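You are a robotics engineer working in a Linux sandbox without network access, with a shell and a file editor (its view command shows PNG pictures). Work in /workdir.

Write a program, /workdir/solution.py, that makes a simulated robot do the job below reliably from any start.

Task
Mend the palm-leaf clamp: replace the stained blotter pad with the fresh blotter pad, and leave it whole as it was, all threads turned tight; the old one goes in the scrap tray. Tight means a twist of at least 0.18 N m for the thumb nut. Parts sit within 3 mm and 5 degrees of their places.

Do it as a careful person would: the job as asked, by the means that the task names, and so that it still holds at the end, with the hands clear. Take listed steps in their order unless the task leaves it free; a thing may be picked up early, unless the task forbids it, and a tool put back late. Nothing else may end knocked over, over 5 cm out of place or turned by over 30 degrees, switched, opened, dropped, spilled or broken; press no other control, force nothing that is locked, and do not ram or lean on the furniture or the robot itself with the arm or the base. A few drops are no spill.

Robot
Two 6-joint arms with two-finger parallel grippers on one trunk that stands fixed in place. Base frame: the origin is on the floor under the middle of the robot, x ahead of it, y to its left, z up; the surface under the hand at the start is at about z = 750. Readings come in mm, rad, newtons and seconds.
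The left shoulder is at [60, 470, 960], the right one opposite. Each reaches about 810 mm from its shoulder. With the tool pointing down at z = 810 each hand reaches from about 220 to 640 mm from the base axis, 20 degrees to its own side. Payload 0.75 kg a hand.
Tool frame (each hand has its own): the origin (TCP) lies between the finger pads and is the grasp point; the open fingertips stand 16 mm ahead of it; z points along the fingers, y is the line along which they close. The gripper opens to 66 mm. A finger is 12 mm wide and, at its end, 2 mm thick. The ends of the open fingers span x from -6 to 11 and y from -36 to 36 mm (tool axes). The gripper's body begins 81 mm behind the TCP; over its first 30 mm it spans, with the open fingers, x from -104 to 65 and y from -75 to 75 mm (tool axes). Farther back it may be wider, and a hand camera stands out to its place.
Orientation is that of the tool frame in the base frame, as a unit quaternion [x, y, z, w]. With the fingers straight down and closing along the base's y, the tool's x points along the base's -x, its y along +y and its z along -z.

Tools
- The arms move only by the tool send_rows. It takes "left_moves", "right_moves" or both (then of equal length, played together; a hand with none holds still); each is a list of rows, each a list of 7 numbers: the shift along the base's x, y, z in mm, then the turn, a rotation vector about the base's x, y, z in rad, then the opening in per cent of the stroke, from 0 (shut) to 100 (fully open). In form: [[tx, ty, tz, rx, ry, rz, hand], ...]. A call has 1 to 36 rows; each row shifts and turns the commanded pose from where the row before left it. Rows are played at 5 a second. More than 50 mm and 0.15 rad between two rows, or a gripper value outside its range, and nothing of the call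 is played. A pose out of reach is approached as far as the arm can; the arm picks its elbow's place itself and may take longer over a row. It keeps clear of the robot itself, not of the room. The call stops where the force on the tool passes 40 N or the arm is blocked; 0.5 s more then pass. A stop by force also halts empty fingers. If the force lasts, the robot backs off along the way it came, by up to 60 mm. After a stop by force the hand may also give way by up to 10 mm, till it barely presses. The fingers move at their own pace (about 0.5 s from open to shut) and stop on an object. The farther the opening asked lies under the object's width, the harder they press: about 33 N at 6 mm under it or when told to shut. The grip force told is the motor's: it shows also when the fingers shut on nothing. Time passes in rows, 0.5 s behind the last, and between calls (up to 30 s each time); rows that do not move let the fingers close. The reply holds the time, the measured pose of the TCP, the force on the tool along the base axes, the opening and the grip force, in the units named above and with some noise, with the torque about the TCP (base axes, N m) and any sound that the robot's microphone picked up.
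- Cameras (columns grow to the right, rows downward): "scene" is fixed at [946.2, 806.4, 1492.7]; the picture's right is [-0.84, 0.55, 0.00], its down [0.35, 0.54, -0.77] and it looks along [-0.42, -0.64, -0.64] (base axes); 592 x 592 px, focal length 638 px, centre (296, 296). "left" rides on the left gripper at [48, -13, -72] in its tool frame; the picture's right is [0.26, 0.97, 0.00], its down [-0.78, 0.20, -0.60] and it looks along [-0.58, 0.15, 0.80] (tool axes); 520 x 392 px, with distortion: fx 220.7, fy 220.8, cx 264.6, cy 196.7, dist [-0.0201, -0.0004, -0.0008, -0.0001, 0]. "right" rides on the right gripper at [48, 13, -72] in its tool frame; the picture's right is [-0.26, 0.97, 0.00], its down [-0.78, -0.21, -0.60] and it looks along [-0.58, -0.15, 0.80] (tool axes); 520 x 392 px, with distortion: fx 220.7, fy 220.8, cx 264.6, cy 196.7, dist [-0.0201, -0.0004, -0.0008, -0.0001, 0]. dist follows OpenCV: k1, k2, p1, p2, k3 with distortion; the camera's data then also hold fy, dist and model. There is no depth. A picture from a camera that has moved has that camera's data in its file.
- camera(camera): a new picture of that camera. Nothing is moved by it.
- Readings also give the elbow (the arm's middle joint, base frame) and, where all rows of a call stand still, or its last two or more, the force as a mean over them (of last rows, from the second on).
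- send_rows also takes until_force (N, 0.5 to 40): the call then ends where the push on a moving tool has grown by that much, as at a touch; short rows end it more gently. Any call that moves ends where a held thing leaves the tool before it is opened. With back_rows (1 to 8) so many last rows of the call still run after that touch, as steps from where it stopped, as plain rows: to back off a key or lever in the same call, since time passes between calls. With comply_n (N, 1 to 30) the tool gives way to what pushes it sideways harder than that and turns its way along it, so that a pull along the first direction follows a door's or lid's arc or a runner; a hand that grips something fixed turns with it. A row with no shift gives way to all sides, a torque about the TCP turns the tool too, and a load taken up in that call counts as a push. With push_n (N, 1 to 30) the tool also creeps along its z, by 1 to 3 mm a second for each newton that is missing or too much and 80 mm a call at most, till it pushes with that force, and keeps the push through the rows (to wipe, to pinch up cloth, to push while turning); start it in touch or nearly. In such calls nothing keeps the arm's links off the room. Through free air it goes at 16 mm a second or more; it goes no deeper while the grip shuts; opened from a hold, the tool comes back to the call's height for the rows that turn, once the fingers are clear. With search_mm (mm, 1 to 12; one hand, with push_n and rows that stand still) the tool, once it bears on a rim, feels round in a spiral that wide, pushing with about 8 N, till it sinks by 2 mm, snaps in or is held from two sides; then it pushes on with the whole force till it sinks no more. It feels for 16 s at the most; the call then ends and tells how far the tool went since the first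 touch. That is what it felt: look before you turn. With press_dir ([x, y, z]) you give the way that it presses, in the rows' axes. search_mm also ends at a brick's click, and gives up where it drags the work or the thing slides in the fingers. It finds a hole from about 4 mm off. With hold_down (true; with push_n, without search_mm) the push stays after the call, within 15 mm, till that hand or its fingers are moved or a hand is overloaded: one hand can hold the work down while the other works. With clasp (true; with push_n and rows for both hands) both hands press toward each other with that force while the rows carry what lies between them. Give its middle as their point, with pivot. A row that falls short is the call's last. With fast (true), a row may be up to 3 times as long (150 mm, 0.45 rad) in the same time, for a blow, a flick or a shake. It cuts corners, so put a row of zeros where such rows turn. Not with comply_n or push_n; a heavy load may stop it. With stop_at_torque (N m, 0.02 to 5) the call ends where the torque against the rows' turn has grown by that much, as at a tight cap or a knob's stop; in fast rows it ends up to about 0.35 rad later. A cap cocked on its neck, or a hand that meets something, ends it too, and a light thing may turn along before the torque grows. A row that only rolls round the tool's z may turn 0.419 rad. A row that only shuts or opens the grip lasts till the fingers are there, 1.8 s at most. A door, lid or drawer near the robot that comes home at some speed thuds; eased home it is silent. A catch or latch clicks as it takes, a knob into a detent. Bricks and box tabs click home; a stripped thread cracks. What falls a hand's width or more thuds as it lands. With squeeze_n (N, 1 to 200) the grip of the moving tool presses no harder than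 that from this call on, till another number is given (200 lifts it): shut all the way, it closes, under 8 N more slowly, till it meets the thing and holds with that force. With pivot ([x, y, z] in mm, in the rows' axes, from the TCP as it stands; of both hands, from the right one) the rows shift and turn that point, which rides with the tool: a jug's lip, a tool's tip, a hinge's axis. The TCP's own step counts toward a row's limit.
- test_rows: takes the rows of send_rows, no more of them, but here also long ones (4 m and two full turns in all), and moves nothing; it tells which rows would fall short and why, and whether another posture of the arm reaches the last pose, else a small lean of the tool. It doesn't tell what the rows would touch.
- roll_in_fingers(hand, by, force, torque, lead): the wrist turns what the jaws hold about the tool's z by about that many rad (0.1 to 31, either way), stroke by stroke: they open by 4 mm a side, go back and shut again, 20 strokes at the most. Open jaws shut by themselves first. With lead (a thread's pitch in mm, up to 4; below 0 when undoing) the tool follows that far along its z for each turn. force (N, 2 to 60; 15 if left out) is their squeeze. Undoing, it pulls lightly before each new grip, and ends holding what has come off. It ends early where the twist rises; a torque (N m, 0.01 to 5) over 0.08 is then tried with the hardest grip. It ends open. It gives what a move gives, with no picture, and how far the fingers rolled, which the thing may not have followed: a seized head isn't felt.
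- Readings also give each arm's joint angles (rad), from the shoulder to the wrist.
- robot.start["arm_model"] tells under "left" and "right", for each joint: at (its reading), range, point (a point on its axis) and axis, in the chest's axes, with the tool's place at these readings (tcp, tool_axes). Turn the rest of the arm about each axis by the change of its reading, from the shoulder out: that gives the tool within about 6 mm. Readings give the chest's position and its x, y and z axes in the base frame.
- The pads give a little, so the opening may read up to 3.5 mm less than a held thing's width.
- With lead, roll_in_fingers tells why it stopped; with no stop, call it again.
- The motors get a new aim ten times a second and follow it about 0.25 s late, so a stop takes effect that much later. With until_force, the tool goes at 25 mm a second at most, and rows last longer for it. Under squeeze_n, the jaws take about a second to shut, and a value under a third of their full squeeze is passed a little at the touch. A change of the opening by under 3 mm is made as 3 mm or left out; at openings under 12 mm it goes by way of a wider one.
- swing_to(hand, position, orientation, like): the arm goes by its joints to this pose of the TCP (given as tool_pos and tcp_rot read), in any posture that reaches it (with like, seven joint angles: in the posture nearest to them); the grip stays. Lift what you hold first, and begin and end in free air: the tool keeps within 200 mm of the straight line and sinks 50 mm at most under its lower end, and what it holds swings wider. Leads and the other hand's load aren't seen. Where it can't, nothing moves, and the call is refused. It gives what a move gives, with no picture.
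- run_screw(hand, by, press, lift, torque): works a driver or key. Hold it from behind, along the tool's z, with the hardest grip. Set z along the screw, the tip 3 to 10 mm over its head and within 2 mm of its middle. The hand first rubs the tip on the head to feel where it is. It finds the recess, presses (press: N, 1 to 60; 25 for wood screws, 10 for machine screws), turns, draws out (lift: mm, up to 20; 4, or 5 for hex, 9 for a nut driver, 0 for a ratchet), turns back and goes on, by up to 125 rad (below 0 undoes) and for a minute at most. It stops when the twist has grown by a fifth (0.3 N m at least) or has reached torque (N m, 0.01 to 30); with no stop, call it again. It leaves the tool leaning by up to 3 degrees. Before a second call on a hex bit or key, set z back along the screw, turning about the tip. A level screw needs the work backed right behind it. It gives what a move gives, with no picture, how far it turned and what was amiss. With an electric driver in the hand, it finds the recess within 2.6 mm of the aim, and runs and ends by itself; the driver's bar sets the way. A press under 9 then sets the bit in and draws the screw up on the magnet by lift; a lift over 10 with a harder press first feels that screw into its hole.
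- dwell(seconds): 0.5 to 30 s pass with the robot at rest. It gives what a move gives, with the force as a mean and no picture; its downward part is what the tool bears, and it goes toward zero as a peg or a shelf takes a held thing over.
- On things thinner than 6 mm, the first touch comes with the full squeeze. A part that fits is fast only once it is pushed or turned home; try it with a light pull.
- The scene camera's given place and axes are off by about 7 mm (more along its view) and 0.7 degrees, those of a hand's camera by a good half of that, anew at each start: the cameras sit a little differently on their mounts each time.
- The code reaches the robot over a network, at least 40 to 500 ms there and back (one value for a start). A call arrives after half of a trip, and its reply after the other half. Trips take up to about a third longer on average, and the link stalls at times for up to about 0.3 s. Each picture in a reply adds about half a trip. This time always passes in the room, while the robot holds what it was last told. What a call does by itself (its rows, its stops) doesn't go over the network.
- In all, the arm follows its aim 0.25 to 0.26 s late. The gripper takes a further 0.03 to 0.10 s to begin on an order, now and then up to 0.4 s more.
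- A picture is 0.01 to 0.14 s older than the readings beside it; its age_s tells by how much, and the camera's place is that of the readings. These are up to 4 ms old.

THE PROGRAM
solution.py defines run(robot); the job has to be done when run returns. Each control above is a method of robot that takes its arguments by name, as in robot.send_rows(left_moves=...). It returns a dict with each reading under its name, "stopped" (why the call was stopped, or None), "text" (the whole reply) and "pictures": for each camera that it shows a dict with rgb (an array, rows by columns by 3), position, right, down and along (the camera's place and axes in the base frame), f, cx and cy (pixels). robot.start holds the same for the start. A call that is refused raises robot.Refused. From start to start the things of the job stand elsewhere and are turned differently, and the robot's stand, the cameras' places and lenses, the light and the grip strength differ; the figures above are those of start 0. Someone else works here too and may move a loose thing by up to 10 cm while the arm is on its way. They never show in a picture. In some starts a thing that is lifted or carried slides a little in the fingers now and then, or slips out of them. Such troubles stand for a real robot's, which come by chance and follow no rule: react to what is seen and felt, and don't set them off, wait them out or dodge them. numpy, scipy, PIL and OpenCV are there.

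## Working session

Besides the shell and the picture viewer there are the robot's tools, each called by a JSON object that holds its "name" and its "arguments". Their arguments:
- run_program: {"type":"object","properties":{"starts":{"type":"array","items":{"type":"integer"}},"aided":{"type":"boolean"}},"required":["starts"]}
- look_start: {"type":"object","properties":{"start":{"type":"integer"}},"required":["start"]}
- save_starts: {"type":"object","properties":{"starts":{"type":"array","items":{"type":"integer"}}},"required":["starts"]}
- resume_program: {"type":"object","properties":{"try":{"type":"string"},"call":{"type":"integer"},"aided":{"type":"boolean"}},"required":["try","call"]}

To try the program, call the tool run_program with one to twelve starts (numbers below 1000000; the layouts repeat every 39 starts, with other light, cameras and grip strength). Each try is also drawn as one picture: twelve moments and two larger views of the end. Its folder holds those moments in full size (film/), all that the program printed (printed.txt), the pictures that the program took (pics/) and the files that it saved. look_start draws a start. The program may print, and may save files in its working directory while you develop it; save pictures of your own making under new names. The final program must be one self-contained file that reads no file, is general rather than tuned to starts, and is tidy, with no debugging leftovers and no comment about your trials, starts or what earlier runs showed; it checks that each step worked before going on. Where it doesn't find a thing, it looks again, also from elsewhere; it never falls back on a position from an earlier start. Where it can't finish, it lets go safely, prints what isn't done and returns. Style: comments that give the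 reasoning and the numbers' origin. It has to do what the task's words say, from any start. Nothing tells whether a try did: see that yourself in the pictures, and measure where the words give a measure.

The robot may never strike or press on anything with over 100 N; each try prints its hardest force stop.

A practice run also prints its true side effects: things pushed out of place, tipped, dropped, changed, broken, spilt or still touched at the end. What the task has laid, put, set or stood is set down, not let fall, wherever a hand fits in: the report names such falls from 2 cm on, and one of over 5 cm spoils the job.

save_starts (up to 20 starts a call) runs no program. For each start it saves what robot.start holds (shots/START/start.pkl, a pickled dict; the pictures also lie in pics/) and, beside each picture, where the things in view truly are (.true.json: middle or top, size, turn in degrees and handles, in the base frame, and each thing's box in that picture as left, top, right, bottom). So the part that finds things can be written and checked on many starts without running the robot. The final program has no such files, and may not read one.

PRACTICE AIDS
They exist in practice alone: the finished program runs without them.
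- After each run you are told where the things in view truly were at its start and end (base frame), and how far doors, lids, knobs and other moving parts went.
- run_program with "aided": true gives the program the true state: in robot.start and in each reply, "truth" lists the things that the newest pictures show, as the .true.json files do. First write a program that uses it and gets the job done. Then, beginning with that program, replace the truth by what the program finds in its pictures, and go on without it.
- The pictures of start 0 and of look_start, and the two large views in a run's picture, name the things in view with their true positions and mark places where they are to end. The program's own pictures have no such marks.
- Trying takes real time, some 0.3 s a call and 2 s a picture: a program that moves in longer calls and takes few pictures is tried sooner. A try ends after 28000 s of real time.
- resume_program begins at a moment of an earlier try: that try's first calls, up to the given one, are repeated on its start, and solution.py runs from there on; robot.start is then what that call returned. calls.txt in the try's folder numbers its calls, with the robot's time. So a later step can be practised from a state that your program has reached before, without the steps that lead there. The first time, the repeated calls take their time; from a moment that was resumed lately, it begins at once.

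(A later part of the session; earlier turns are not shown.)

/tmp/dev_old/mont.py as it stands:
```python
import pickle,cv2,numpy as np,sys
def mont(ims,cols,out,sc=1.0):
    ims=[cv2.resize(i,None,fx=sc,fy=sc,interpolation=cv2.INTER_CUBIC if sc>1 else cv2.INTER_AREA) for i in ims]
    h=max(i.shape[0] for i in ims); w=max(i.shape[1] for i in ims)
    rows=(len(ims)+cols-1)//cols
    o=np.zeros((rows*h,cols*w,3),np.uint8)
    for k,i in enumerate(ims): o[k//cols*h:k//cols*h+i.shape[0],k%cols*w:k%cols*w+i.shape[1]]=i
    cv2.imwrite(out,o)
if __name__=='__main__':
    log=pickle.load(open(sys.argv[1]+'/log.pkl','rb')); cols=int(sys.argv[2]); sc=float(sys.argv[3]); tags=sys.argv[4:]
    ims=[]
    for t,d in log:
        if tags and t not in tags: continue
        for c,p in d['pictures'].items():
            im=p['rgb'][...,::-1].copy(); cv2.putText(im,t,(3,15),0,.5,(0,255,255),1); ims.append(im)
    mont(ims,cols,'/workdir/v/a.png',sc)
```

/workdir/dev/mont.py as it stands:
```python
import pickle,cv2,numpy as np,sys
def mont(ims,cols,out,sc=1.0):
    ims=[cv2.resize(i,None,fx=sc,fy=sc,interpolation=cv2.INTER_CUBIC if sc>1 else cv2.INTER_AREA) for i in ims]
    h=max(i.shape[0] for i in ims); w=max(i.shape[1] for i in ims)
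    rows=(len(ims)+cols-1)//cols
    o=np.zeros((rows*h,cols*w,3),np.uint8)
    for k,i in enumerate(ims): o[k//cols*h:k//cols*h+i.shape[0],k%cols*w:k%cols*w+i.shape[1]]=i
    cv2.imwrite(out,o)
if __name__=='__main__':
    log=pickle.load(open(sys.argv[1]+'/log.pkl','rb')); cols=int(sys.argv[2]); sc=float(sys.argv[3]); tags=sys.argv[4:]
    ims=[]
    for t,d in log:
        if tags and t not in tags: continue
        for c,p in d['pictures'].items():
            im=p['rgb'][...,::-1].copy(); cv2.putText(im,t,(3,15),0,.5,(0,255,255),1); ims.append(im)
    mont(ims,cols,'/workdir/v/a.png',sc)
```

```bash
cd /workdir && cat dev/hooks.py dev/build.sh dev/res.sh dev/rp.py dev/pp.py dev/pics.py; ls runs; ls runs/025_start14 | head -50
```

```text
# ======== DEV HOOKS
import pickle as _pk, copy as _cp, time as _tm, os as _os, traceback as _tb
np.set_printoptions(precision=2,suppress=True,linewidth=250)
_LOG=[]; _LAG=[]; _S=dict(truth=None,n=0,match=[],job=None,pic=None,f=None,extra=0)
_bp=print
def _d(*a):
    if _S['f'] is None: _S['f']=open('dbg.txt','w')
    _bp(*a,file=_S['f'],flush=True)
def print(*a):
    _d('!!!',f"#{_S['n']}",*a); _bp(f"#{_S['n']}",*[str(x)[:150] for x in a])
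_NAMES={'clamp':'clamp bed','stained pad':'stained blotter pad','fresh pad':'fresh blotter pad','top pad':'blotter pad','pale bundle':'pale leaf bundle','board':'clamp board','scrap tray':'scrap tray','left nut':'thumb nut','right nut':'thumb nut'}
class _Rob:
    def __init__(s,r): s.r=r; s.start=r.start; s.Refused=r.Refused
    def __getattr__(s,n):
        def f(**k):
            d=getattr(s.r,n)(**k); _S['n']+=1
            if n=='camera':
                _S['truth']=d.get('truth'); p=dict(d['pictures'][k['camera']]); p['rgb']=cv2.imencode('.png',p['rgb'])[1]; _S['pic']=p
            else: _S['t']=d.get('t')
            if d.get('stopped'): _d('   STOP',_S['n'],d['stopped'][:200])
            for l in d.get('text','').split('\n'):
                if 'sound' in l or 'heard' in l: _d('   SOUND',_S['n'],l[:200])
            return d
        return f
def _true(thing,near=None):
    c=[t for t in _S['truth'] or [] if t['name']==_NAMES.get(thing.name) and 'centre' in t]
    if not c: return None
    if near is not None: c.sort(key=lambda t:np.linalg.norm(np.array(t['centre'])-near))
    return c[0]
def _tt(thing,near):
    t=_true(thing,near); return '' if t is None else f"true {t['centre']} {t['yaw']} {t['tilt']}"
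_match=match
def match(view,thing,place,x,prior,expected=None):
    r=_match(view,thing,place,x,prior,expected); _S['match'].append((int(r[2]),round(float(r[3]),2),int(r[0]@prior@r[0]))); return r
_locate=Arm.locate
def locate(self,thing,radius=15.,turn=.12,still=False,view=None,around=None):
    view=view or self.view(); _S['match']=[]; st=_pk.dumps((self,thing)); t0=_tm.process_time()
    ok=_locate(self,thing,radius,turn,still,view,around)
    _LOG.append(dict(kind='locate',n=_S['n'],pic=_S['pic'],state=st,args=(radius,turn,still),around=around,ok=ok,truth=_S['truth'],gap=view.gap,joints=view.joints,pose=thing.pose))
    P=thing.pose
    _d(f"  #{_S['n']} see {self.name[0]} {thing.name}",'still' if still else '','askew' if thing.askew else '',_S['match'],'OK' if ok else 'FAIL',
      *([] if P is None else [P[:3,3].round(1),round(np.degrees(yaw_of(P)),1)]),_tt(thing,None if P is None else P[:3,3]),'err',np.degrees(self.error).round(2),f'{_tm.process_time()-t0:.1f}s')
    return ok
Arm.locate=locate
_check=Arm.check_hold
def check_hold(self):
    _S['match']=[]; st=_pk.dumps((self,self.held)); H=self.hold; ok=None
    try:
        ok=_check(self); return ok
    finally:
        _LOG.append(dict(kind='hold',n=_S['n'],pic=_S['pic'],state=st,truth=_S['truth'],gap=self.gap(),joints=self.read_joints(),hold=self.hold))
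        x=untwist(inverse(H)@self.hold); P=self.held_pose(); c=apply(P,(0,0,self.held.height/2))
        _d(f"  #{_S['n']} hold {self.held.name}",_S['match'],'OK' if ok else 'FAIL','gap',self.gap(),'moved',x[:3].round(1),np.degrees(x[3:]).round(1),'at',c.round(1),'tilt',np.degrees(P[:2,2]).round(1),_tt(self.held,c))
Arm.check_hold=check_hold
_fo=Arm.follow
def follow(self,path,noise=None,settle=False):
    j0=self.read_joints(); num=self.lag.numbers.copy(); d0=self.drag.copy()
    try: _fo(self,path,noise,settle)
    finally:
        _LAG.append(dict(n=_S['n'],arm=self.name,start=j0,path=np.array(path)-self.error,end=self.read_joints(),cmd=self.read_joints(self.command),noise=noise,settle=settle,drag=self.drag.copy(),drag0=d0,F=self.reply[self.name+'_ft_force'],
            num=num,lever=self.lever(path[-1]),held=self.held and self.held.name,adrift=self.adrift))
        T=self.forward(path[-1]); R=self.tool()
        _d(f"     #{_S['n']} {'down' if settle else 'move'}{'' if noise else '*'}",self.name[0],T[:3,3].round(0),'miss',(R[:3,3]-T[:3,3]).round(1),np.degrees(rotvec(R[:3,:3]@T[:3,:3].T)).round(1),'F',self.reply[self.name+'_ft_force'],'r',int(self.stretch(T)))
Arm.follow=follow
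_sw=Arm.sweep
def sweep(self,poses):
    _sw(self,poses); T=self.tool()
    _d(f"     #{_S['n']} sweep",(T[:3,3]-poses[-1][:3,3]).round(1),np.degrees(rotvec(T[:3,:3]@poses[-1][:3,:3].T)).round(1),'F',self.reply[self.name+'_ft_force'],'Mz',self.reply[self.name+'_moment'][2],'gap',self.gap())
Arm.sweep=sweep
_gr=Arm.grip
def grip(self,thing):
    b=self.tool()[:3,3]
    try: _gr(self,thing)
    finally: _d(f"     #{_S['n']} grip",thing.name,'gap',self.gap(),'force',self.reply[self.name+'_grip_force'],'moved',(self.tool()[:3,3]-b).round(1))
Arm.grip=grip
def _gs(self):
    d=dict(self.__dict__); d.pop('robot',None); d['reply']={k:v for k,v in d['reply'].items() if k not in('pictures','truth','text','arm_model')}; return d
Arm.__getstate__=_gs
Job.__getstate__=lambda s:{k:v for k,v in s.__dict__.items() if k not in('robot','mishaps')}
def _wrap(name):
    f=getattr(Job,name)
    def g(self,*a,**k):
        _d(f"#{_S['n']} t={_S.get('t')} {name}",[getattr(x,'name','') for x in a if hasattr(x,'name')])
        if name=='recover': _pk.dump((self,_S['n'],True),open(f"ck_{_S['n']}.pkl",'wb'))
        r=f(self,*a,**k)
        if name=='survey': cv2.imwrite('map.png',cv2.resize(255*self.blocked,None,fx=4,fy=4,interpolation=0))
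        if name=='find_again': _d('   TRUTH',[(t['name'],t['centre'],t['yaw'],t['tilt']) for t in _S['truth'] or [] if 'centre' in t])
        return r
    g.__name__=name; setattr(Job,name,g)
for _n in 'survey search calibrate take_plate set_down sight_posts put_on_posts unscrew start_thread tighten take_nut recover find_again empty_hands give_up'.split():
    if hasattr(Job,_n): _wrap(_n)
_att=Job.attempt
def attempt(self,step,*things):
    _d(f"=== #{_S['n']} t={_S.get('t')} STEP",self.steps[0][0]); _pk.dump((self,_S['n'],False),open(f"ck_{_S['n']}.pkl",'wb')); _att(self,step,*things)
Job.attempt=attempt
_co=Job.comes_off
def comes_off(self,arm):
    b=arm.tool()[:3,3]; r=_co(self,arm); _d('     pull',r,(arm.tool()[:3,3]-b).round(1),'grip',arm.reply[arm.name+'_grip_force']); return r
Job.comes_off=comes_off
_op=on_posts
def on_posts(view,camera,clamp):
    P=_op(view,camera,clamp); _d('     posts',(untwist(inverse(clamp.pose)@P)[[0,1,5]]*[1,1,57.3]).round(2),P[:2,3].round(1),round(np.degrees(yaw_of(P)),2)); return P
_CK=None
def _run(robot,orig=run):
    if _CK is None: return orig(robot)
    import base64,zlib
    job,_S['n'],rec=_pk.loads(zlib.decompress(base64.b64decode(_CK)))
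    job.robot=robot; job.mishaps=(Mishap,robot.Refused,np.linalg.LinAlgError)
    for a in job.arms: a.robot=robot
    _patch(job)
    if rec:
        step,*things=job.steps[0][1:]; first=[1]
        def again(*things):
            if first: first.pop(); raise Mishap('resumed')
            return step(*things)
        name=job.steps[0][0]; _att(job,again,*things) if _S.get('safe',0) else None
        if not _S.get('safe',0):
            try: _att(job,again,*things)
            except Failure as f: print('FAILURE',f); return job.give_up()
        job.steps.pop(0)
    job.work()
def _patch(job): pass
def run(robot):
    import sys,types
    m=types.ModuleType('sol'); m.__dict__.update(globals()); sys.modules['sol']=m
    for c in (Arm,Thing,Plate,Nut,Clamp,Job,View,Lag): c.__module__='sol'
    try: _run(_Rob(robot))
    except Exception:
        _d(_tb.format_exc()); _bp(_tb.format_exc()[-500:])
    finally: _pk.dump(_LOG,open('log.pkl','wb')); _pk.dump(_LAG,open('lag.pkl','wb')); _d('END',_S.get('t'),_tm.process_time()); _bp('END',_S.get('t'))
#!/bin/bash
cd /workdir
cat dev/p1_geo.py dev/p2_vis.py dev/p3_arm.py dev/p4_job.py > dev/sol.py
if [ "$1" = final ]; then cp dev/sol.py solution.py; else cat dev/sol.py dev/hooks.py $1 > solution.py; fi
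python -c "import ast;ast.parse(open('solution.py').read())"
#!/bin/bash
# res.sh RUN N [extra.py]: solution.py that goes on from checkpoint ck_N.pkl of that run
cd /workdir
python - <<P > /tmp/ck.py
import glob,zlib,base64
f=sorted(glob.glob('/workdir/runs/$1*/ck_$2.pkl'))[0]
print('_CK='+repr(base64.b64encode(zlib.compress(open(f,'rb').read())).decode()))
P
[ -n "$3" ] && cat $3 >> /tmp/ck.py
dev/build.sh /tmp/ck.py
"""Replay of logged sightings with the present dev/sol.py.  rp.py RUN cols scale n1 n2 ... (no n: all, text only)"""
import sys,glob,pickle,cv2,numpy as np
sys.path.insert(0,'/workdir/dev')
import sol
from sol import *
from mont import mont
np.set_printoptions(precision=2,suppress=True,linewidth=200)
def load(run):
    return pickle.load(open(sorted(glob.glob('/workdir/runs/'+run+'*'))[0]+'/log.pkl','rb'))
def picture(e):
    p=dict(e['pic']); p['rgb']=cv2.imdecode(p['rgb'],1); return p
def setup(e):
    arm,thing=pickle.loads(e['state'])
    view=View(picture(e),e['joints'],e['gap'])
    for side in (-1, 1):
        view.cover(apply(inverse(arm.mount), (FINGER_HULL + (0, view.gap / 2, 0)) * (1, side, 1)))
    return arm,thing,view
M=[]
_m=sol.match
def match(view,thing,place,x,prior,*a,**k):
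    r=_m(view,thing,place,x,prior,*a,**k); M.append((place(x),place(r[0]),int(r[2]),round(float(r[3]),2))); return r
sol.match=match
def draw(view,thing,Ts,k=2,colour=False):
    im=view.rgb[...,::-1].astype('u1')
    if colour: im=cv2.cvtColor((255*view.colour(thing.face()[0])).astype('u1'),8)
    im=cv2.resize(im,None,fx=k,fy=k,interpolation=cv2.INTER_CUBIC)
    for T,c in Ts:
        eye=inverse(T)[:3,3]; p=thing.shape(eye).seen_from(eye)[0]; p=apply(T,p); p=p[view.shows(p)]
        for u in (view.project(p)+.5)*k-.5: cv2.circle(im,tuple((u*4).round().astype(int)),3,c,-1,cv2.LINE_AA,2)
    return im
def replay(e):
    arm,thing,view=setup(e); M.clear()
    if e['kind']=='locate':
        ok=arm.locate(thing,*e['args'],view=view,around=e['around']); P=thing.pose
    else:
        arm.view=lambda:view
        try: arm.check_hold(); ok=True
        except Mishap: ok=False
        P=arm.held_pose()
    return arm,thing,view,ok,P
if __name__=='__main__':
    log=load(sys.argv[1]); want=[a for a in sys.argv[4:]]; ims=[]
    for e in log:
        if want and str(e['n']) not in want and str(e['n'])+'c' not in want: continue
        arm,thing,view,ok,P=replay(e)
        print(e['n'],e['kind'],thing.name,ok,[m[2:] for m in M],*([] if P is None else [P[:3,3].round(1),round(np.degrees(yaw_of(P)),1)]))
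        if want:
            Ts=[(M[0][1],(0,255,0) if ok else (0,0,255))] if M else []
            if ok and thing.name=='clamp' and thing.bare_posts():
                P2=on_posts(view,arm.camera(view),thing); print('   posts',untwist(inverse(thing.pose)@P2)[[0,1,5]]*[1,1,57.3],P2[:2,3]); Ts=[(inverse(arm.camera(view))@P2,(0,255,0))]
            im=draw(view,thing,Ts); cv2.putText(im,str(e['n']),(5,30),0,1,(0,255,255),2); ims.append(im)
            if str(e['n'])+'c' in want: ims.append(draw(view,thing,Ts,colour=True))
    if want: mont(ims,int(sys.argv[2]),'/workdir/v/a.png',float(sys.argv[3])/2)
"""pp.py RUN n...: zoomed post sightings"""
import sys; sys.path.insert(0,'/workdir/dev')
from rp import *
ims=[]
for spec in sys.argv[1:]:
  run,ns=spec.split(':'); log={e['n']:e for e in load(run)}
  for n in map(int,ns.split(',')):
    a,t,v,ok,P=replay(log[n]); P2=on_posts(v,a.camera(v),t); T=inverse(a.camera(v))@P2; eye=inverse(T)[:3,3]
    print(run,n,ok,untwist(inverse(P)@P2)[[0,1,5]]*[1,1,57.3],P2[:2,3])
    for x in sorted(t.bare_posts(),key=lambda x:abs(x-eye[0])):
        c=v.project(apply(T,(x,0,90))).astype(int)
        if not(0<c[0]<520 and 0<c[1]<392): continue
        im=np.pad(picture(log[n])['rgb'][...,::-1],((30,30),(30,30),(0,0)))[c[1]:c[1]+60,c[0]:c[0]+60]
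        im=cv2.resize(im,None,fx=4,fy=4,interpolation=cv2.INTER_CUBIC)
        for u in (v.project(apply(T,t.post_outline(x,eye).seen_from(eye)[0]))-c+30.5)*4-.5: cv2.circle(im,tuple((u*4).round().astype(int)),4,(0,255,0),-1,cv2.LINE_AA,2)
        cv2.putText(im,f'{run}:{n}',(3,15),0,.5,(0,255,255),1); ims.append(im)
mont(ims,7,'/workdir/v/a.png')
"""pics.py RUN cols scale [call numbers...] -> v/a.png (pictures of a run, labelled by camera-call number)"""
import sys,glob,cv2,re
sys.path.insert(0,'/workdir/dev')
from mont import mont
run=sorted(glob.glob('/workdir/runs/'+sys.argv[1]+'*'))[0]; cols=int(sys.argv[2]); sc=float(sys.argv[3]); want=[int(a) for a in sys.argv[4:]]
fs=[f for f in sorted(glob.glob(run+'/pics/*.png'),key=lambda f:int(f.split('/')[-1].split('_')[0])) if not f.split('/')[-1].startswith('000')]
calls=[int(l.split()[0]) for l in open(run+'/calls.txt') if l.strip().endswith('camera')]
calls=calls[len(calls)-len(fs):] if len(calls)>=len(fs) else calls
ims=[]
for c,f in zip(calls,fs):
    if want and c not in want: continue
    im=cv2.imread(f); cv2.putText(im,f'{c} {f.split("_")[-1][0]}',(3,18),0,.6,(0,255,255),2); ims.append(im)
mont(ims,cols,'/workdir/v/a.png',sc)
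003_start0
004_start0
004_start1
005_start0
006_start0
007_start0
008_start0
009_start0
010_start0
011_start0
012_start0
013_start0
014_start0
015_start0
016_start0
017_start0
018_start0
019_start0
020_start0
021_start0
022_start1
022_start11
022_start16
022_start22
023_start0
024_start0
024_start16
025_start0
025_start1
025_start11
025_start14
025_start16
025_start2
025_start22
025_start30
calls.txt
ck_0.pkl
ck_118.pkl
ck_27.pkl
ck_279.pkl
ck_289.pkl
ck_300.pkl
ck_306.pkl
ck_314.pkl
ck_322.pkl
dbg.txt
film
film.png
lag.pkl
log.pkl
map.png
pics
printed.txt
solution.py
```

```bash
cd /workdir && dev/build.sh && grep -n "FAIL" runs/025_start*/dbg.txt | cut -c1-230 | head -70; python dev/rp.py 025_start16 3 1 269 269c 274 274c 339 339c
```

```text
runs/025_start11/dbg.txt:641:  #641 see l clamp   [(320, 0.63, 0), (320, 0.63, 0)] FAIL [509.  160.6 750. ] 89.9 true [509.0, 166.0, 797.0] -89.0 0 err [ 1.47  0.09 -0.15 -1.7  -1.38  0.84] 1.8s
runs/025_start11/dbg.txt:642:  #642 see l clamp   [(314, 0.63, 0), (313, 0.63, 0)] FAIL [509.  160.6 750. ] 89.9 true [509.0, 166.0, 797.0] -89.0 0 err [ 1.47  0.09 -0.15 -1.7  -1.38  0.84] 1.9s
runs/025_start11/dbg.txt:643:  #643 see l clamp   [(306, 0.61, 0), (307, 0.61, 20), (308, 0.61, 19), (306, 0.61, 0)] FAIL [509.  160.6 750. ] 89.9 true [509.0, 166.0, 797.0] -89.0 0 err [ 1.47  0.09 -0.15 -1.7  -1.38  0.84] 3.6s
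runs/025_start11/dbg.txt:657:  #651 see l clamp   [(326, 0.6, 0), (326, 0.6, 0)] FAIL [508.7 160.8 750. ] 89.9 true [509.0, 166.0, 797.0] -89.0 0 err [ 1.47  0.07 -0.16 -1.68 -1.4   0.87] 1.8s
runs/025_start11/dbg.txt:658:  #652 see l clamp   [(308, 0.6, 0), (308, 0.6, 0)] FAIL [508.7 160.8 750. ] 89.9 true [509.0, 166.0, 797.0] -89.0 0 err [ 1.47  0.07 -0.16 -1.68 -1.4   0.87] 1.7s
runs/025_start11/dbg.txt:659:  #653 see l clamp   [(303, 0.65, 0), (298, 0.59, 20), (297, 0.58, 20), (302, 0.65, 0)] FAIL [508.7 160.8 750. ] 89.9 true [509.0, 166.0, 797.0] -89.0 0 err [ 1.47  0.07 -0.16 -1.68 -1.4   0.87] 3.7s
runs/025_start11/dbg.txt:673:  #661 see l clamp   [(343, 0.69, 0), (344, 0.69, 0)] FAIL [508.8 160.9 750. ] 89.9 true [509.0, 166.0, 797.0] -89.0 0 err [ 1.48  0.08 -0.17 -1.67 -1.41  0.89] 1.8s
runs/025_start11/dbg.txt:674:  #662 see l clamp   [(307, 0.65, 0), (307, 0.63, 0)] FAIL [508.8 160.9 750. ] 89.9 true [509.0, 166.0, 797.0] -89.0 0 err [ 1.48  0.08 -0.17 -1.67 -1.41  0.89] 1.9s
runs/025_start11/dbg.txt:675:  #663 see l clamp   [(307, 0.66, 0), (305, 0.6, 19), (301, 0.6, 20), (307, 0.66, 0)] FAIL [508.8 160.9 750. ] 89.9 true [509.0, 166.0, 797.0] -89.0 0 err [ 1.48  0.08 -0.17 -1.67 -1.41  0.89] 3.6s
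runs/025_start11/dbg.txt:689:  #671 see l clamp   [(306, 0.64, 0), (305, 0.63, 0)] FAIL [508.8 160.6 750. ] 90.0 true [509.0, 166.0, 797.0] -89.0 0 err [ 1.48  0.07 -0.16 -1.66 -1.42  0.89] 1.8s
runs/025_start11/dbg.txt:690:  #672 see l clamp   [(305, 0.61, 0), (305, 0.61, 0)] FAIL [508.8 160.6 750. ] 90.0 true [509.0, 166.0, 797.0] -89.0 0 err [ 1.48  0.07 -0.16 -1.66 -1.42  0.89] 1.9s
runs/025_start11/dbg.txt:691:  #673 see l clamp   [(300, 0.6, 0), (329, 0.55, 25), (300, 0.6, 19), (299, 0.6, 0)] FAIL [508.8 160.6 750. ] 90.0 true [509.0, 166.0, 797.0] -89.0 0 err [ 1.48  0.07 -0.16 -1.66 -1.42  0.89] 3.8s
runs/025_start11/dbg.txt:705:  #681 see l clamp   [(321, 0.67, 0), (320, 0.67, 0)] FAIL [508.7 160.9 750. ] 89.9 true [509.0, 166.0, 797.0] -89.0 0 err [ 1.48  0.06 -0.16 -1.65 -1.42  0.89] 1.9s
runs/025_start11/dbg.txt:706:  #682 see l clamp   [(308, 0.63, 0), (309, 0.63, 0)] FAIL [508.7 160.9 750. ] 89.9 true [509.0, 166.0, 797.0] -89.0 0 err [ 1.48  0.06 -0.16 -1.65 -1.42  0.89] 1.8s
runs/025_start11/dbg.txt:707:  #683 see l clamp   [(302, 0.6, 0), (301, 0.58, 20), (301, 0.58, 20), (302, 0.59, 0)] FAIL [508.7 160.9 750. ] 89.9 true [509.0, 166.0, 797.0] -89.0 0 err [ 1.48  0.06 -0.16 -1.65 -1.42  0.89] 3.7s
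runs/025_start11/dbg.txt:721:  #691 see l clamp   [(330, 0.67, 0), (333, 0.68, 0)] FAIL [508.6 160.8 750. ] 90.0 true [509.0, 166.0, 797.0] -89.0 0 err [ 1.48  0.06 -0.17 -1.65 -1.42  0.89] 1.8s
runs/025_start11/dbg.txt:722:  #692 see l clamp   [(323, 0.65, 0), (322, 0.65, 0)] FAIL [508.6 160.8 750. ] 90.0 true [509.0, 166.0, 797.0] -89.0 0 err [ 1.48  0.06 -0.17 -1.65 -1.42  0.89] 1.8s
runs/025_start11/dbg.txt:723:  #693 see l clamp   [(303, 0.59, 0), (303, 0.59, 21), (304, 0.6, 20), (304, 0.6, 1)] FAIL [508.6 160.8 750. ] 90.0 true [509.0, 166.0, 797.0] -89.0 0 err [ 1.48  0.06 -0.17 -1.65 -1.42  0.89] 3.9s
runs/025_start16/dbg.txt:253:  #269 see r clamp   [(104, 0.49, 17), (106, 0.49, 17)] FAIL [414.1  16.3 750. ] 90.2 true [410.0, 18.0, 797.0] -90.0 0 err [ 2.15  0.83 -1.49 -6.4   0.06  0.96] 0.8s
runs/025_start16/dbg.txt:254:  #270 see r clamp   [(107, 0.47, 17), (112, 0.41, 24), (98, 0.45, 19), (108, 0.47, 17)] FAIL [414.1  16.3 750. ] 90.2 true [410.0, 18.0, 797.0] -90.0 0 err [ 2.15  0.83 -1.49 -6.4   0.06  0.96] 1.8s
runs/025_start16/dbg.txt:264:  #276 see r clamp   [(177, 0.66, 0), (177, 0.66, 0)] FAIL [409.9 -53.  750. ] 90.9 true [410.0, 18.0, 797.0] -90.0 0 err [ 2.12  0.88 -1.46 -6.33  0.13  0.96] 0.8s
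runs/025_start16/dbg.txt:265:  #277 see r clamp   [(159, 0.53, 0), (127, 0.68, 4), (127, 0.68, 0)] FAIL [409.9 -53.  750. ] 90.9 true [410.0, 18.0, 797.0] -90.0 0 err [ 2.12  0.88 -1.46 -6.33  0.13  0.96] 1.2s
runs/025_start16/dbg.txt:275:  #283 see r clamp   [(166, 0.67, 0), (167, 0.68, 0)] FAIL [410.2 -52.1 750. ] 90.7 true [410.0, 18.0, 797.0] -90.0 0 err [ 2.07  0.86 -1.39 -6.3   0.17  0.95] 0.9s
runs/025_start16/dbg.txt:276:  #284 see r clamp   [(166, 0.6, 4), (167, 0.6, 6), (165, 0.64, 0)] FAIL [410.2 -52.1 750. ] 90.7 true [410.0, 18.0, 797.0] -90.0 0 err [ 2.07  0.86 -1.39 -6.3   0.17  0.95] 1.4s
runs/025_start16/dbg.txt:286:  #290 see r clamp   [(173, 0.62, 0), (173, 0.61, 0)] FAIL [409.3 -49.4 750. ] 90.7 true [410.0, 18.0, 797.0] -90.0 0 err [ 2.12  0.89 -1.43 -6.25  0.21  0.96] 0.9s
runs/025_start16/dbg.txt:287:  #291 see r clamp   [(173, 0.62, 4), (173, 0.67, 4), (173, 0.62, 0)] FAIL [409.3 -49.4 750. ] 90.7 true [410.0, 18.0, 797.0] -90.0 0 err [ 2.12  0.89 -1.43 -6.25  0.21  0.96] 1.4s
runs/025_start16/dbg.txt:293:  #295 see r clamp   [(178, 0.45, 0), (178, 0.69, 4), (178, 0.68, 0)] FAIL [409.3 -49.4 750. ] 90.7 true [410.0, 18.0, 797.0] -90.0 0 err [ 2.12  0.89 -1.43 -6.25  0.21  0.96] 1.5s
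runs/025_start16/dbg.txt:320:  #318 see r fresh pad   [(66, 0.52, 0), (72, 0.56, 0)] FAIL [ 529.6 -389.3  750. ] 87.0 true [510.0, -449.0, 755.0] -93.0 0 err [ 2.12  0.76 -1.45 -6.37  0.14  0.97] 0.5s
runs/025_start16/dbg.txt:341:  #339 see l clamp   [(174, 0.71, 3), (171, 0.69, 3)] FAIL [408.8  15.  750. ] 90.8 true [409.0, 17.0, 797.0] -90.0 0 err [-0.2   0.35 -0.66  0.7  -0.7  -0.07] 0.8s
runs/025_start16/dbg.txt:342:  #340 see l clamp   [(170, 0.69, 3), (168, 0.68, 3)] FAIL [408.8  15.  750. ] 90.8 true [409.0, 17.0, 797.0] -90.0 0 err [-0.2   0.35 -0.66  0.7  -0.7  -0.07] 0.8s
runs/025_start16/dbg.txt:343:  #341 see l clamp   [(172, 0.69, 0), (141, 0.22, 0), (146, 0.66, 7), (171, 0.69, 3)] FAIL [408.8  15.  750. ] 90.8 true [409.0, 17.0, 797.0] -90.0 0 err [-0.2   0.35 -0.66  0.7  -0.7  -0.07] 1.9s
runs/025_start16/dbg.txt:349:  #345 see l clamp   [(180, 0.69, 0), (163, 0.69, 4), (179, 0.33, 0), (180, 0.69, 4)] FAIL [408.8  15.  750. ] 90.8 true [409.0, 17.0, 797.0] -90.0 0 err [-0.2   0.35 -0.66  0.7  -0.7  -0.07] 2.1s
runs/025_start16/dbg.txt:393:  #384 see l clamp   [(66, 0.3, 0), (51, 0.16, 0)] FAIL [414.3  16.1 750. ] 90.0 true [409.0, 17.0, 797.0] -90.0 0 err [-0.2   0.33 -0.65  0.68 -0.7  -0.03] 0.9s
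runs/025_start22/dbg.txt:112:  #120 hold left nut [(21, 0.54, 0), (22, 0.56, 0), (24, 0.6, 1), (24, 0.62, 0), (25, 0.62, 0)] FAIL gap 25.2 moved [0. 0. 0.] [0. 0. 0.] at [407.9  24.1 871.2] tilt [ 0.8 -1. ] true [408.0, 32.0, 863.
runs/025_start22/dbg.txt:115:  #122 hold left nut [(19, 0.49, 0), (19, 0.5, 0), (19, 0.49, 0), (21, 0.54, 0), (27, 0.64, 0)] FAIL gap 25.1 moved [0. 0. 0.] [0. 0. 0.] at [300.3 209.4 787.1] tilt [-0.3  0.2] true [295.0, 212.0, 777
runs/025_start30/dbg.txt:19:  #21 see r clamp still  [(121, 0.35, 2)] FAIL [405.4 159.3 750. ] 90.4 true [410.0, 165.0, 797.0] -90.0 0 err [ 0.65 -0.82  0.12  1.39  0.32  0.77] 0.5s
269 locate clamp False [(103, 0.47), (106, 0.49)] [414.1  16.3 750. ] 90.2
274 locate clamp True [(163, 0.66), (133, 0.46), (140, 0.79)] [409.9 -53.  750. ] 90.9
   posts [-0.    0.6   0.53] [409.34 -52.98]
339 locate clamp False [(174, 0.71), (171, 0.69)] [408.8  15.  750. ] 90.8
```

View /workdir/v/a.png

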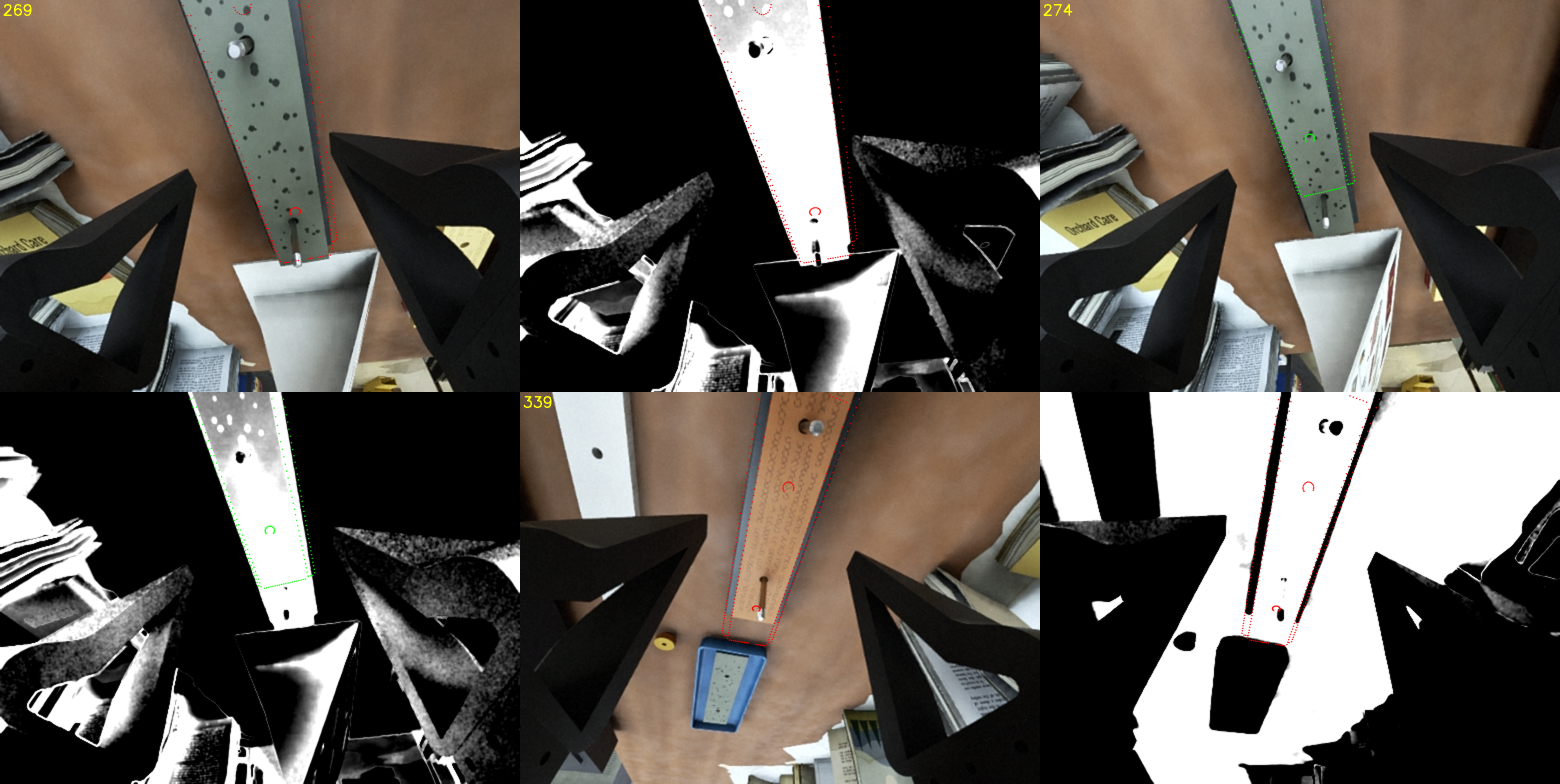

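```bash
cd /workdir && python dev/rp.py 025_start11 2 1.5 641 651; grep -n "see l clamp" runs/025_start11/dbg.txt | sed -n 1,60p | cut -c1-150 | tail -42 | head -24
```

```text
641 locate clamp False [(320, 0.63), (318, 0.63)] [509.  160.6 750. ] 89.9
651 locate clamp False [(333, 0.63), (332, 0.62)] [508.7 160.8 750. ] 89.9
407:  #426 see l clamp   [(180, 0.92, 0)] OK [509.9 160.7 750. ] 89.2 true [510.0, 166.0, 797.0] -90.0 0 err [ 1.42  0.17 -0.14 -1.83 -1.52  0.76] 0.4
435:  #453 see l clamp   [(173, 0.96, 0)] OK [509.1 161.3 750. ] 89.3 true [510.0, 166.0, 797.0] -90.0 0 err [ 1.42  0.13 -0.12 -1.82 -1.48  0.77] 0.1
439:  #455 see l clamp   [(178, 0.97, 0)] OK [508.5 161.3 750. ] 89.3 true [510.0, 166.0, 797.0] -90.0 0 err [ 1.42  0.14 -0.11 -1.8  -1.47  0.76] 0.1
442:  #457 see l clamp   [(175, 0.97, 0)] OK [508.6 161.4 750. ] 89.3 true [510.0, 166.0, 797.0] -90.0 0 err [ 1.42  0.14 -0.11 -1.78 -1.43  0.76] 0.1
445:  #459 see l clamp   [(174, 0.97, 0)] OK [508.3 161.2 750. ] 89.3 true [510.0, 166.0, 797.0] -90.0 0 err [ 1.42  0.14 -0.1  -1.76 -1.4   0.77] 0.1
469:  #476 see l clamp   [(181, 0.98, 0)] OK [507.6 160.8 750. ] 89.3 true [510.0, 166.0, 797.0] -90.0 0 err [ 1.44  0.17 -0.11 -1.74 -1.39  0.77] 0.1
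472:  #478 see l clamp   [(177, 0.98, 0)] OK [508.1 161.  750. ] 89.3 true [510.0, 166.0, 797.0] -90.0 0 err [ 1.44  0.13 -0.1  -1.73 -1.37  0.77] 0.1
475:  #480 see l clamp   [(174, 0.97, 0)] OK [508.  161.2 750. ] 89.3 true [510.0, 166.0, 797.0] -90.0 0 err [ 1.44  0.12 -0.09 -1.71 -1.34  0.78] 0.1
497:  #501 see l clamp   [(183, 0.99, 0)] OK [508.3 160.5 750. ] 89.1 true [510.0, 166.0, 797.0] -90.0 0 err [ 1.45  0.13 -0.1  -1.71 -1.35  0.78] 0.1
501:  #503 see l clamp   [(181, 0.97, 0)] OK [508.3 160.6 750. ] 89.1 true [510.0, 166.0, 797.0] -90.0 0 err [ 1.45  0.15 -0.08 -1.7  -1.39  0.77] 0.1
504:  #505 see l clamp   [(180, 0.98, 0)] OK [508.2 160.5 750. ] 89.0 true [510.0, 166.0, 797.0] -90.0 0 err [ 1.45  0.13 -0.08 -1.69 -1.38  0.78] 0.1
507:  #507 see l clamp   [(183, 0.99, 0)] OK [508.  160.2 750. ] 89.1 true [510.0, 166.0, 797.0] -90.0 0 err [ 1.45  0.15 -0.07 -1.68 -1.38  0.78] 0.1
532:  #531 see l clamp   [(170, 0.83, 2)] OK [509.5 158.4 750. ] 89.1 true [510.0, 166.0, 797.0] -90.0 0 err [ 1.45  0.02 -0.14 -1.64 -1.37  0.79] 0.4
537:  #533 see l clamp   [(373, 0.87, 0)] OK [510.9 160.7 750. ] 89.3 true [510.0, 166.0, 797.0] -90.0 0 err [ 1.45  0.01 -0.14 -1.64 -1.35  0.79] 0.8
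540:  #535 see l clamp   [(324, 0.76, 0)] OK [511.1 160.6 750. ] 89.3 true [510.0, 166.0, 797.0] -90.0 0 err [ 1.46  0.05 -0.14 -1.67 -1.34  0.79] 0.8
543:  #537 see l clamp   [(321, 0.77, 0)] OK [511.2 160.9 750. ] 89.2 true [510.0, 166.0, 797.0] -90.0 0 err [ 1.46  0.06 -0.13 -1.7  -1.33  0.79] 0.7
638:  #639 see l clamp   [(400, 0.77, 0)] OK [509.6 161.6 750. ] 89.9 true [509.0, 166.0, 797.0] -89.0 0 err [ 1.47  0.09 -0.15 -1.7  -1.38  0.84] 1.0
641:  #641 see l clamp   [(320, 0.63, 0), (320, 0.63, 0)] FAIL [509.  160.6 750. ] 89.9 true [509.0, 166.0, 797.0] -89.0 0 err [ 1.47  0.09 -0.15 -1.7
642:  #642 see l clamp   [(314, 0.63, 0), (313, 0.63, 0)] FAIL [509.  160.6 750. ] 89.9 true [509.0, 166.0, 797.0] -89.0 0 err [ 1.47  0.09 -0.15 -1.7
643:  #643 see l clamp   [(306, 0.61, 0), (307, 0.61, 20), (308, 0.61, 19), (306, 0.61, 0)] FAIL [509.  160.6 750. ] 89.9 true [509.0, 166.0, 797.0] -
649:  #647 see l clamp   [(408, 0.84, 0)] OK [508.7 161.7 750. ] 89.9 true [509.0, 166.0, 797.0] -89.0 0 err [ 1.48  0.08 -0.16 -1.7  -1.38  0.85] 1.1
654:  #649 see l clamp   [(386, 0.83, 0)] OK [509.2 161.4 750. ] 89.9 true [509.0, 166.0, 797.0] -89.0 0 err [ 1.47  0.07 -0.16 -1.68 -1.4   0.87] 0.9
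657:  #651 see l clamp   [(326, 0.6, 0), (326, 0.6, 0)] FAIL [508.7 160.8 750. ] 89.9 true [509.0, 166.0, 797.0] -89.0 0 err [ 1.47  0.07 -0.16 -1.68 
658:  #652 see l clamp   [(308, 0.6, 0), (308, 0.6, 0)] FAIL [508.7 160.8 750. ] 89.9 true [509.0, 166.0, 797.0] -89.0 0 err [ 1.47  0.07 -0.16 -1.68 
```

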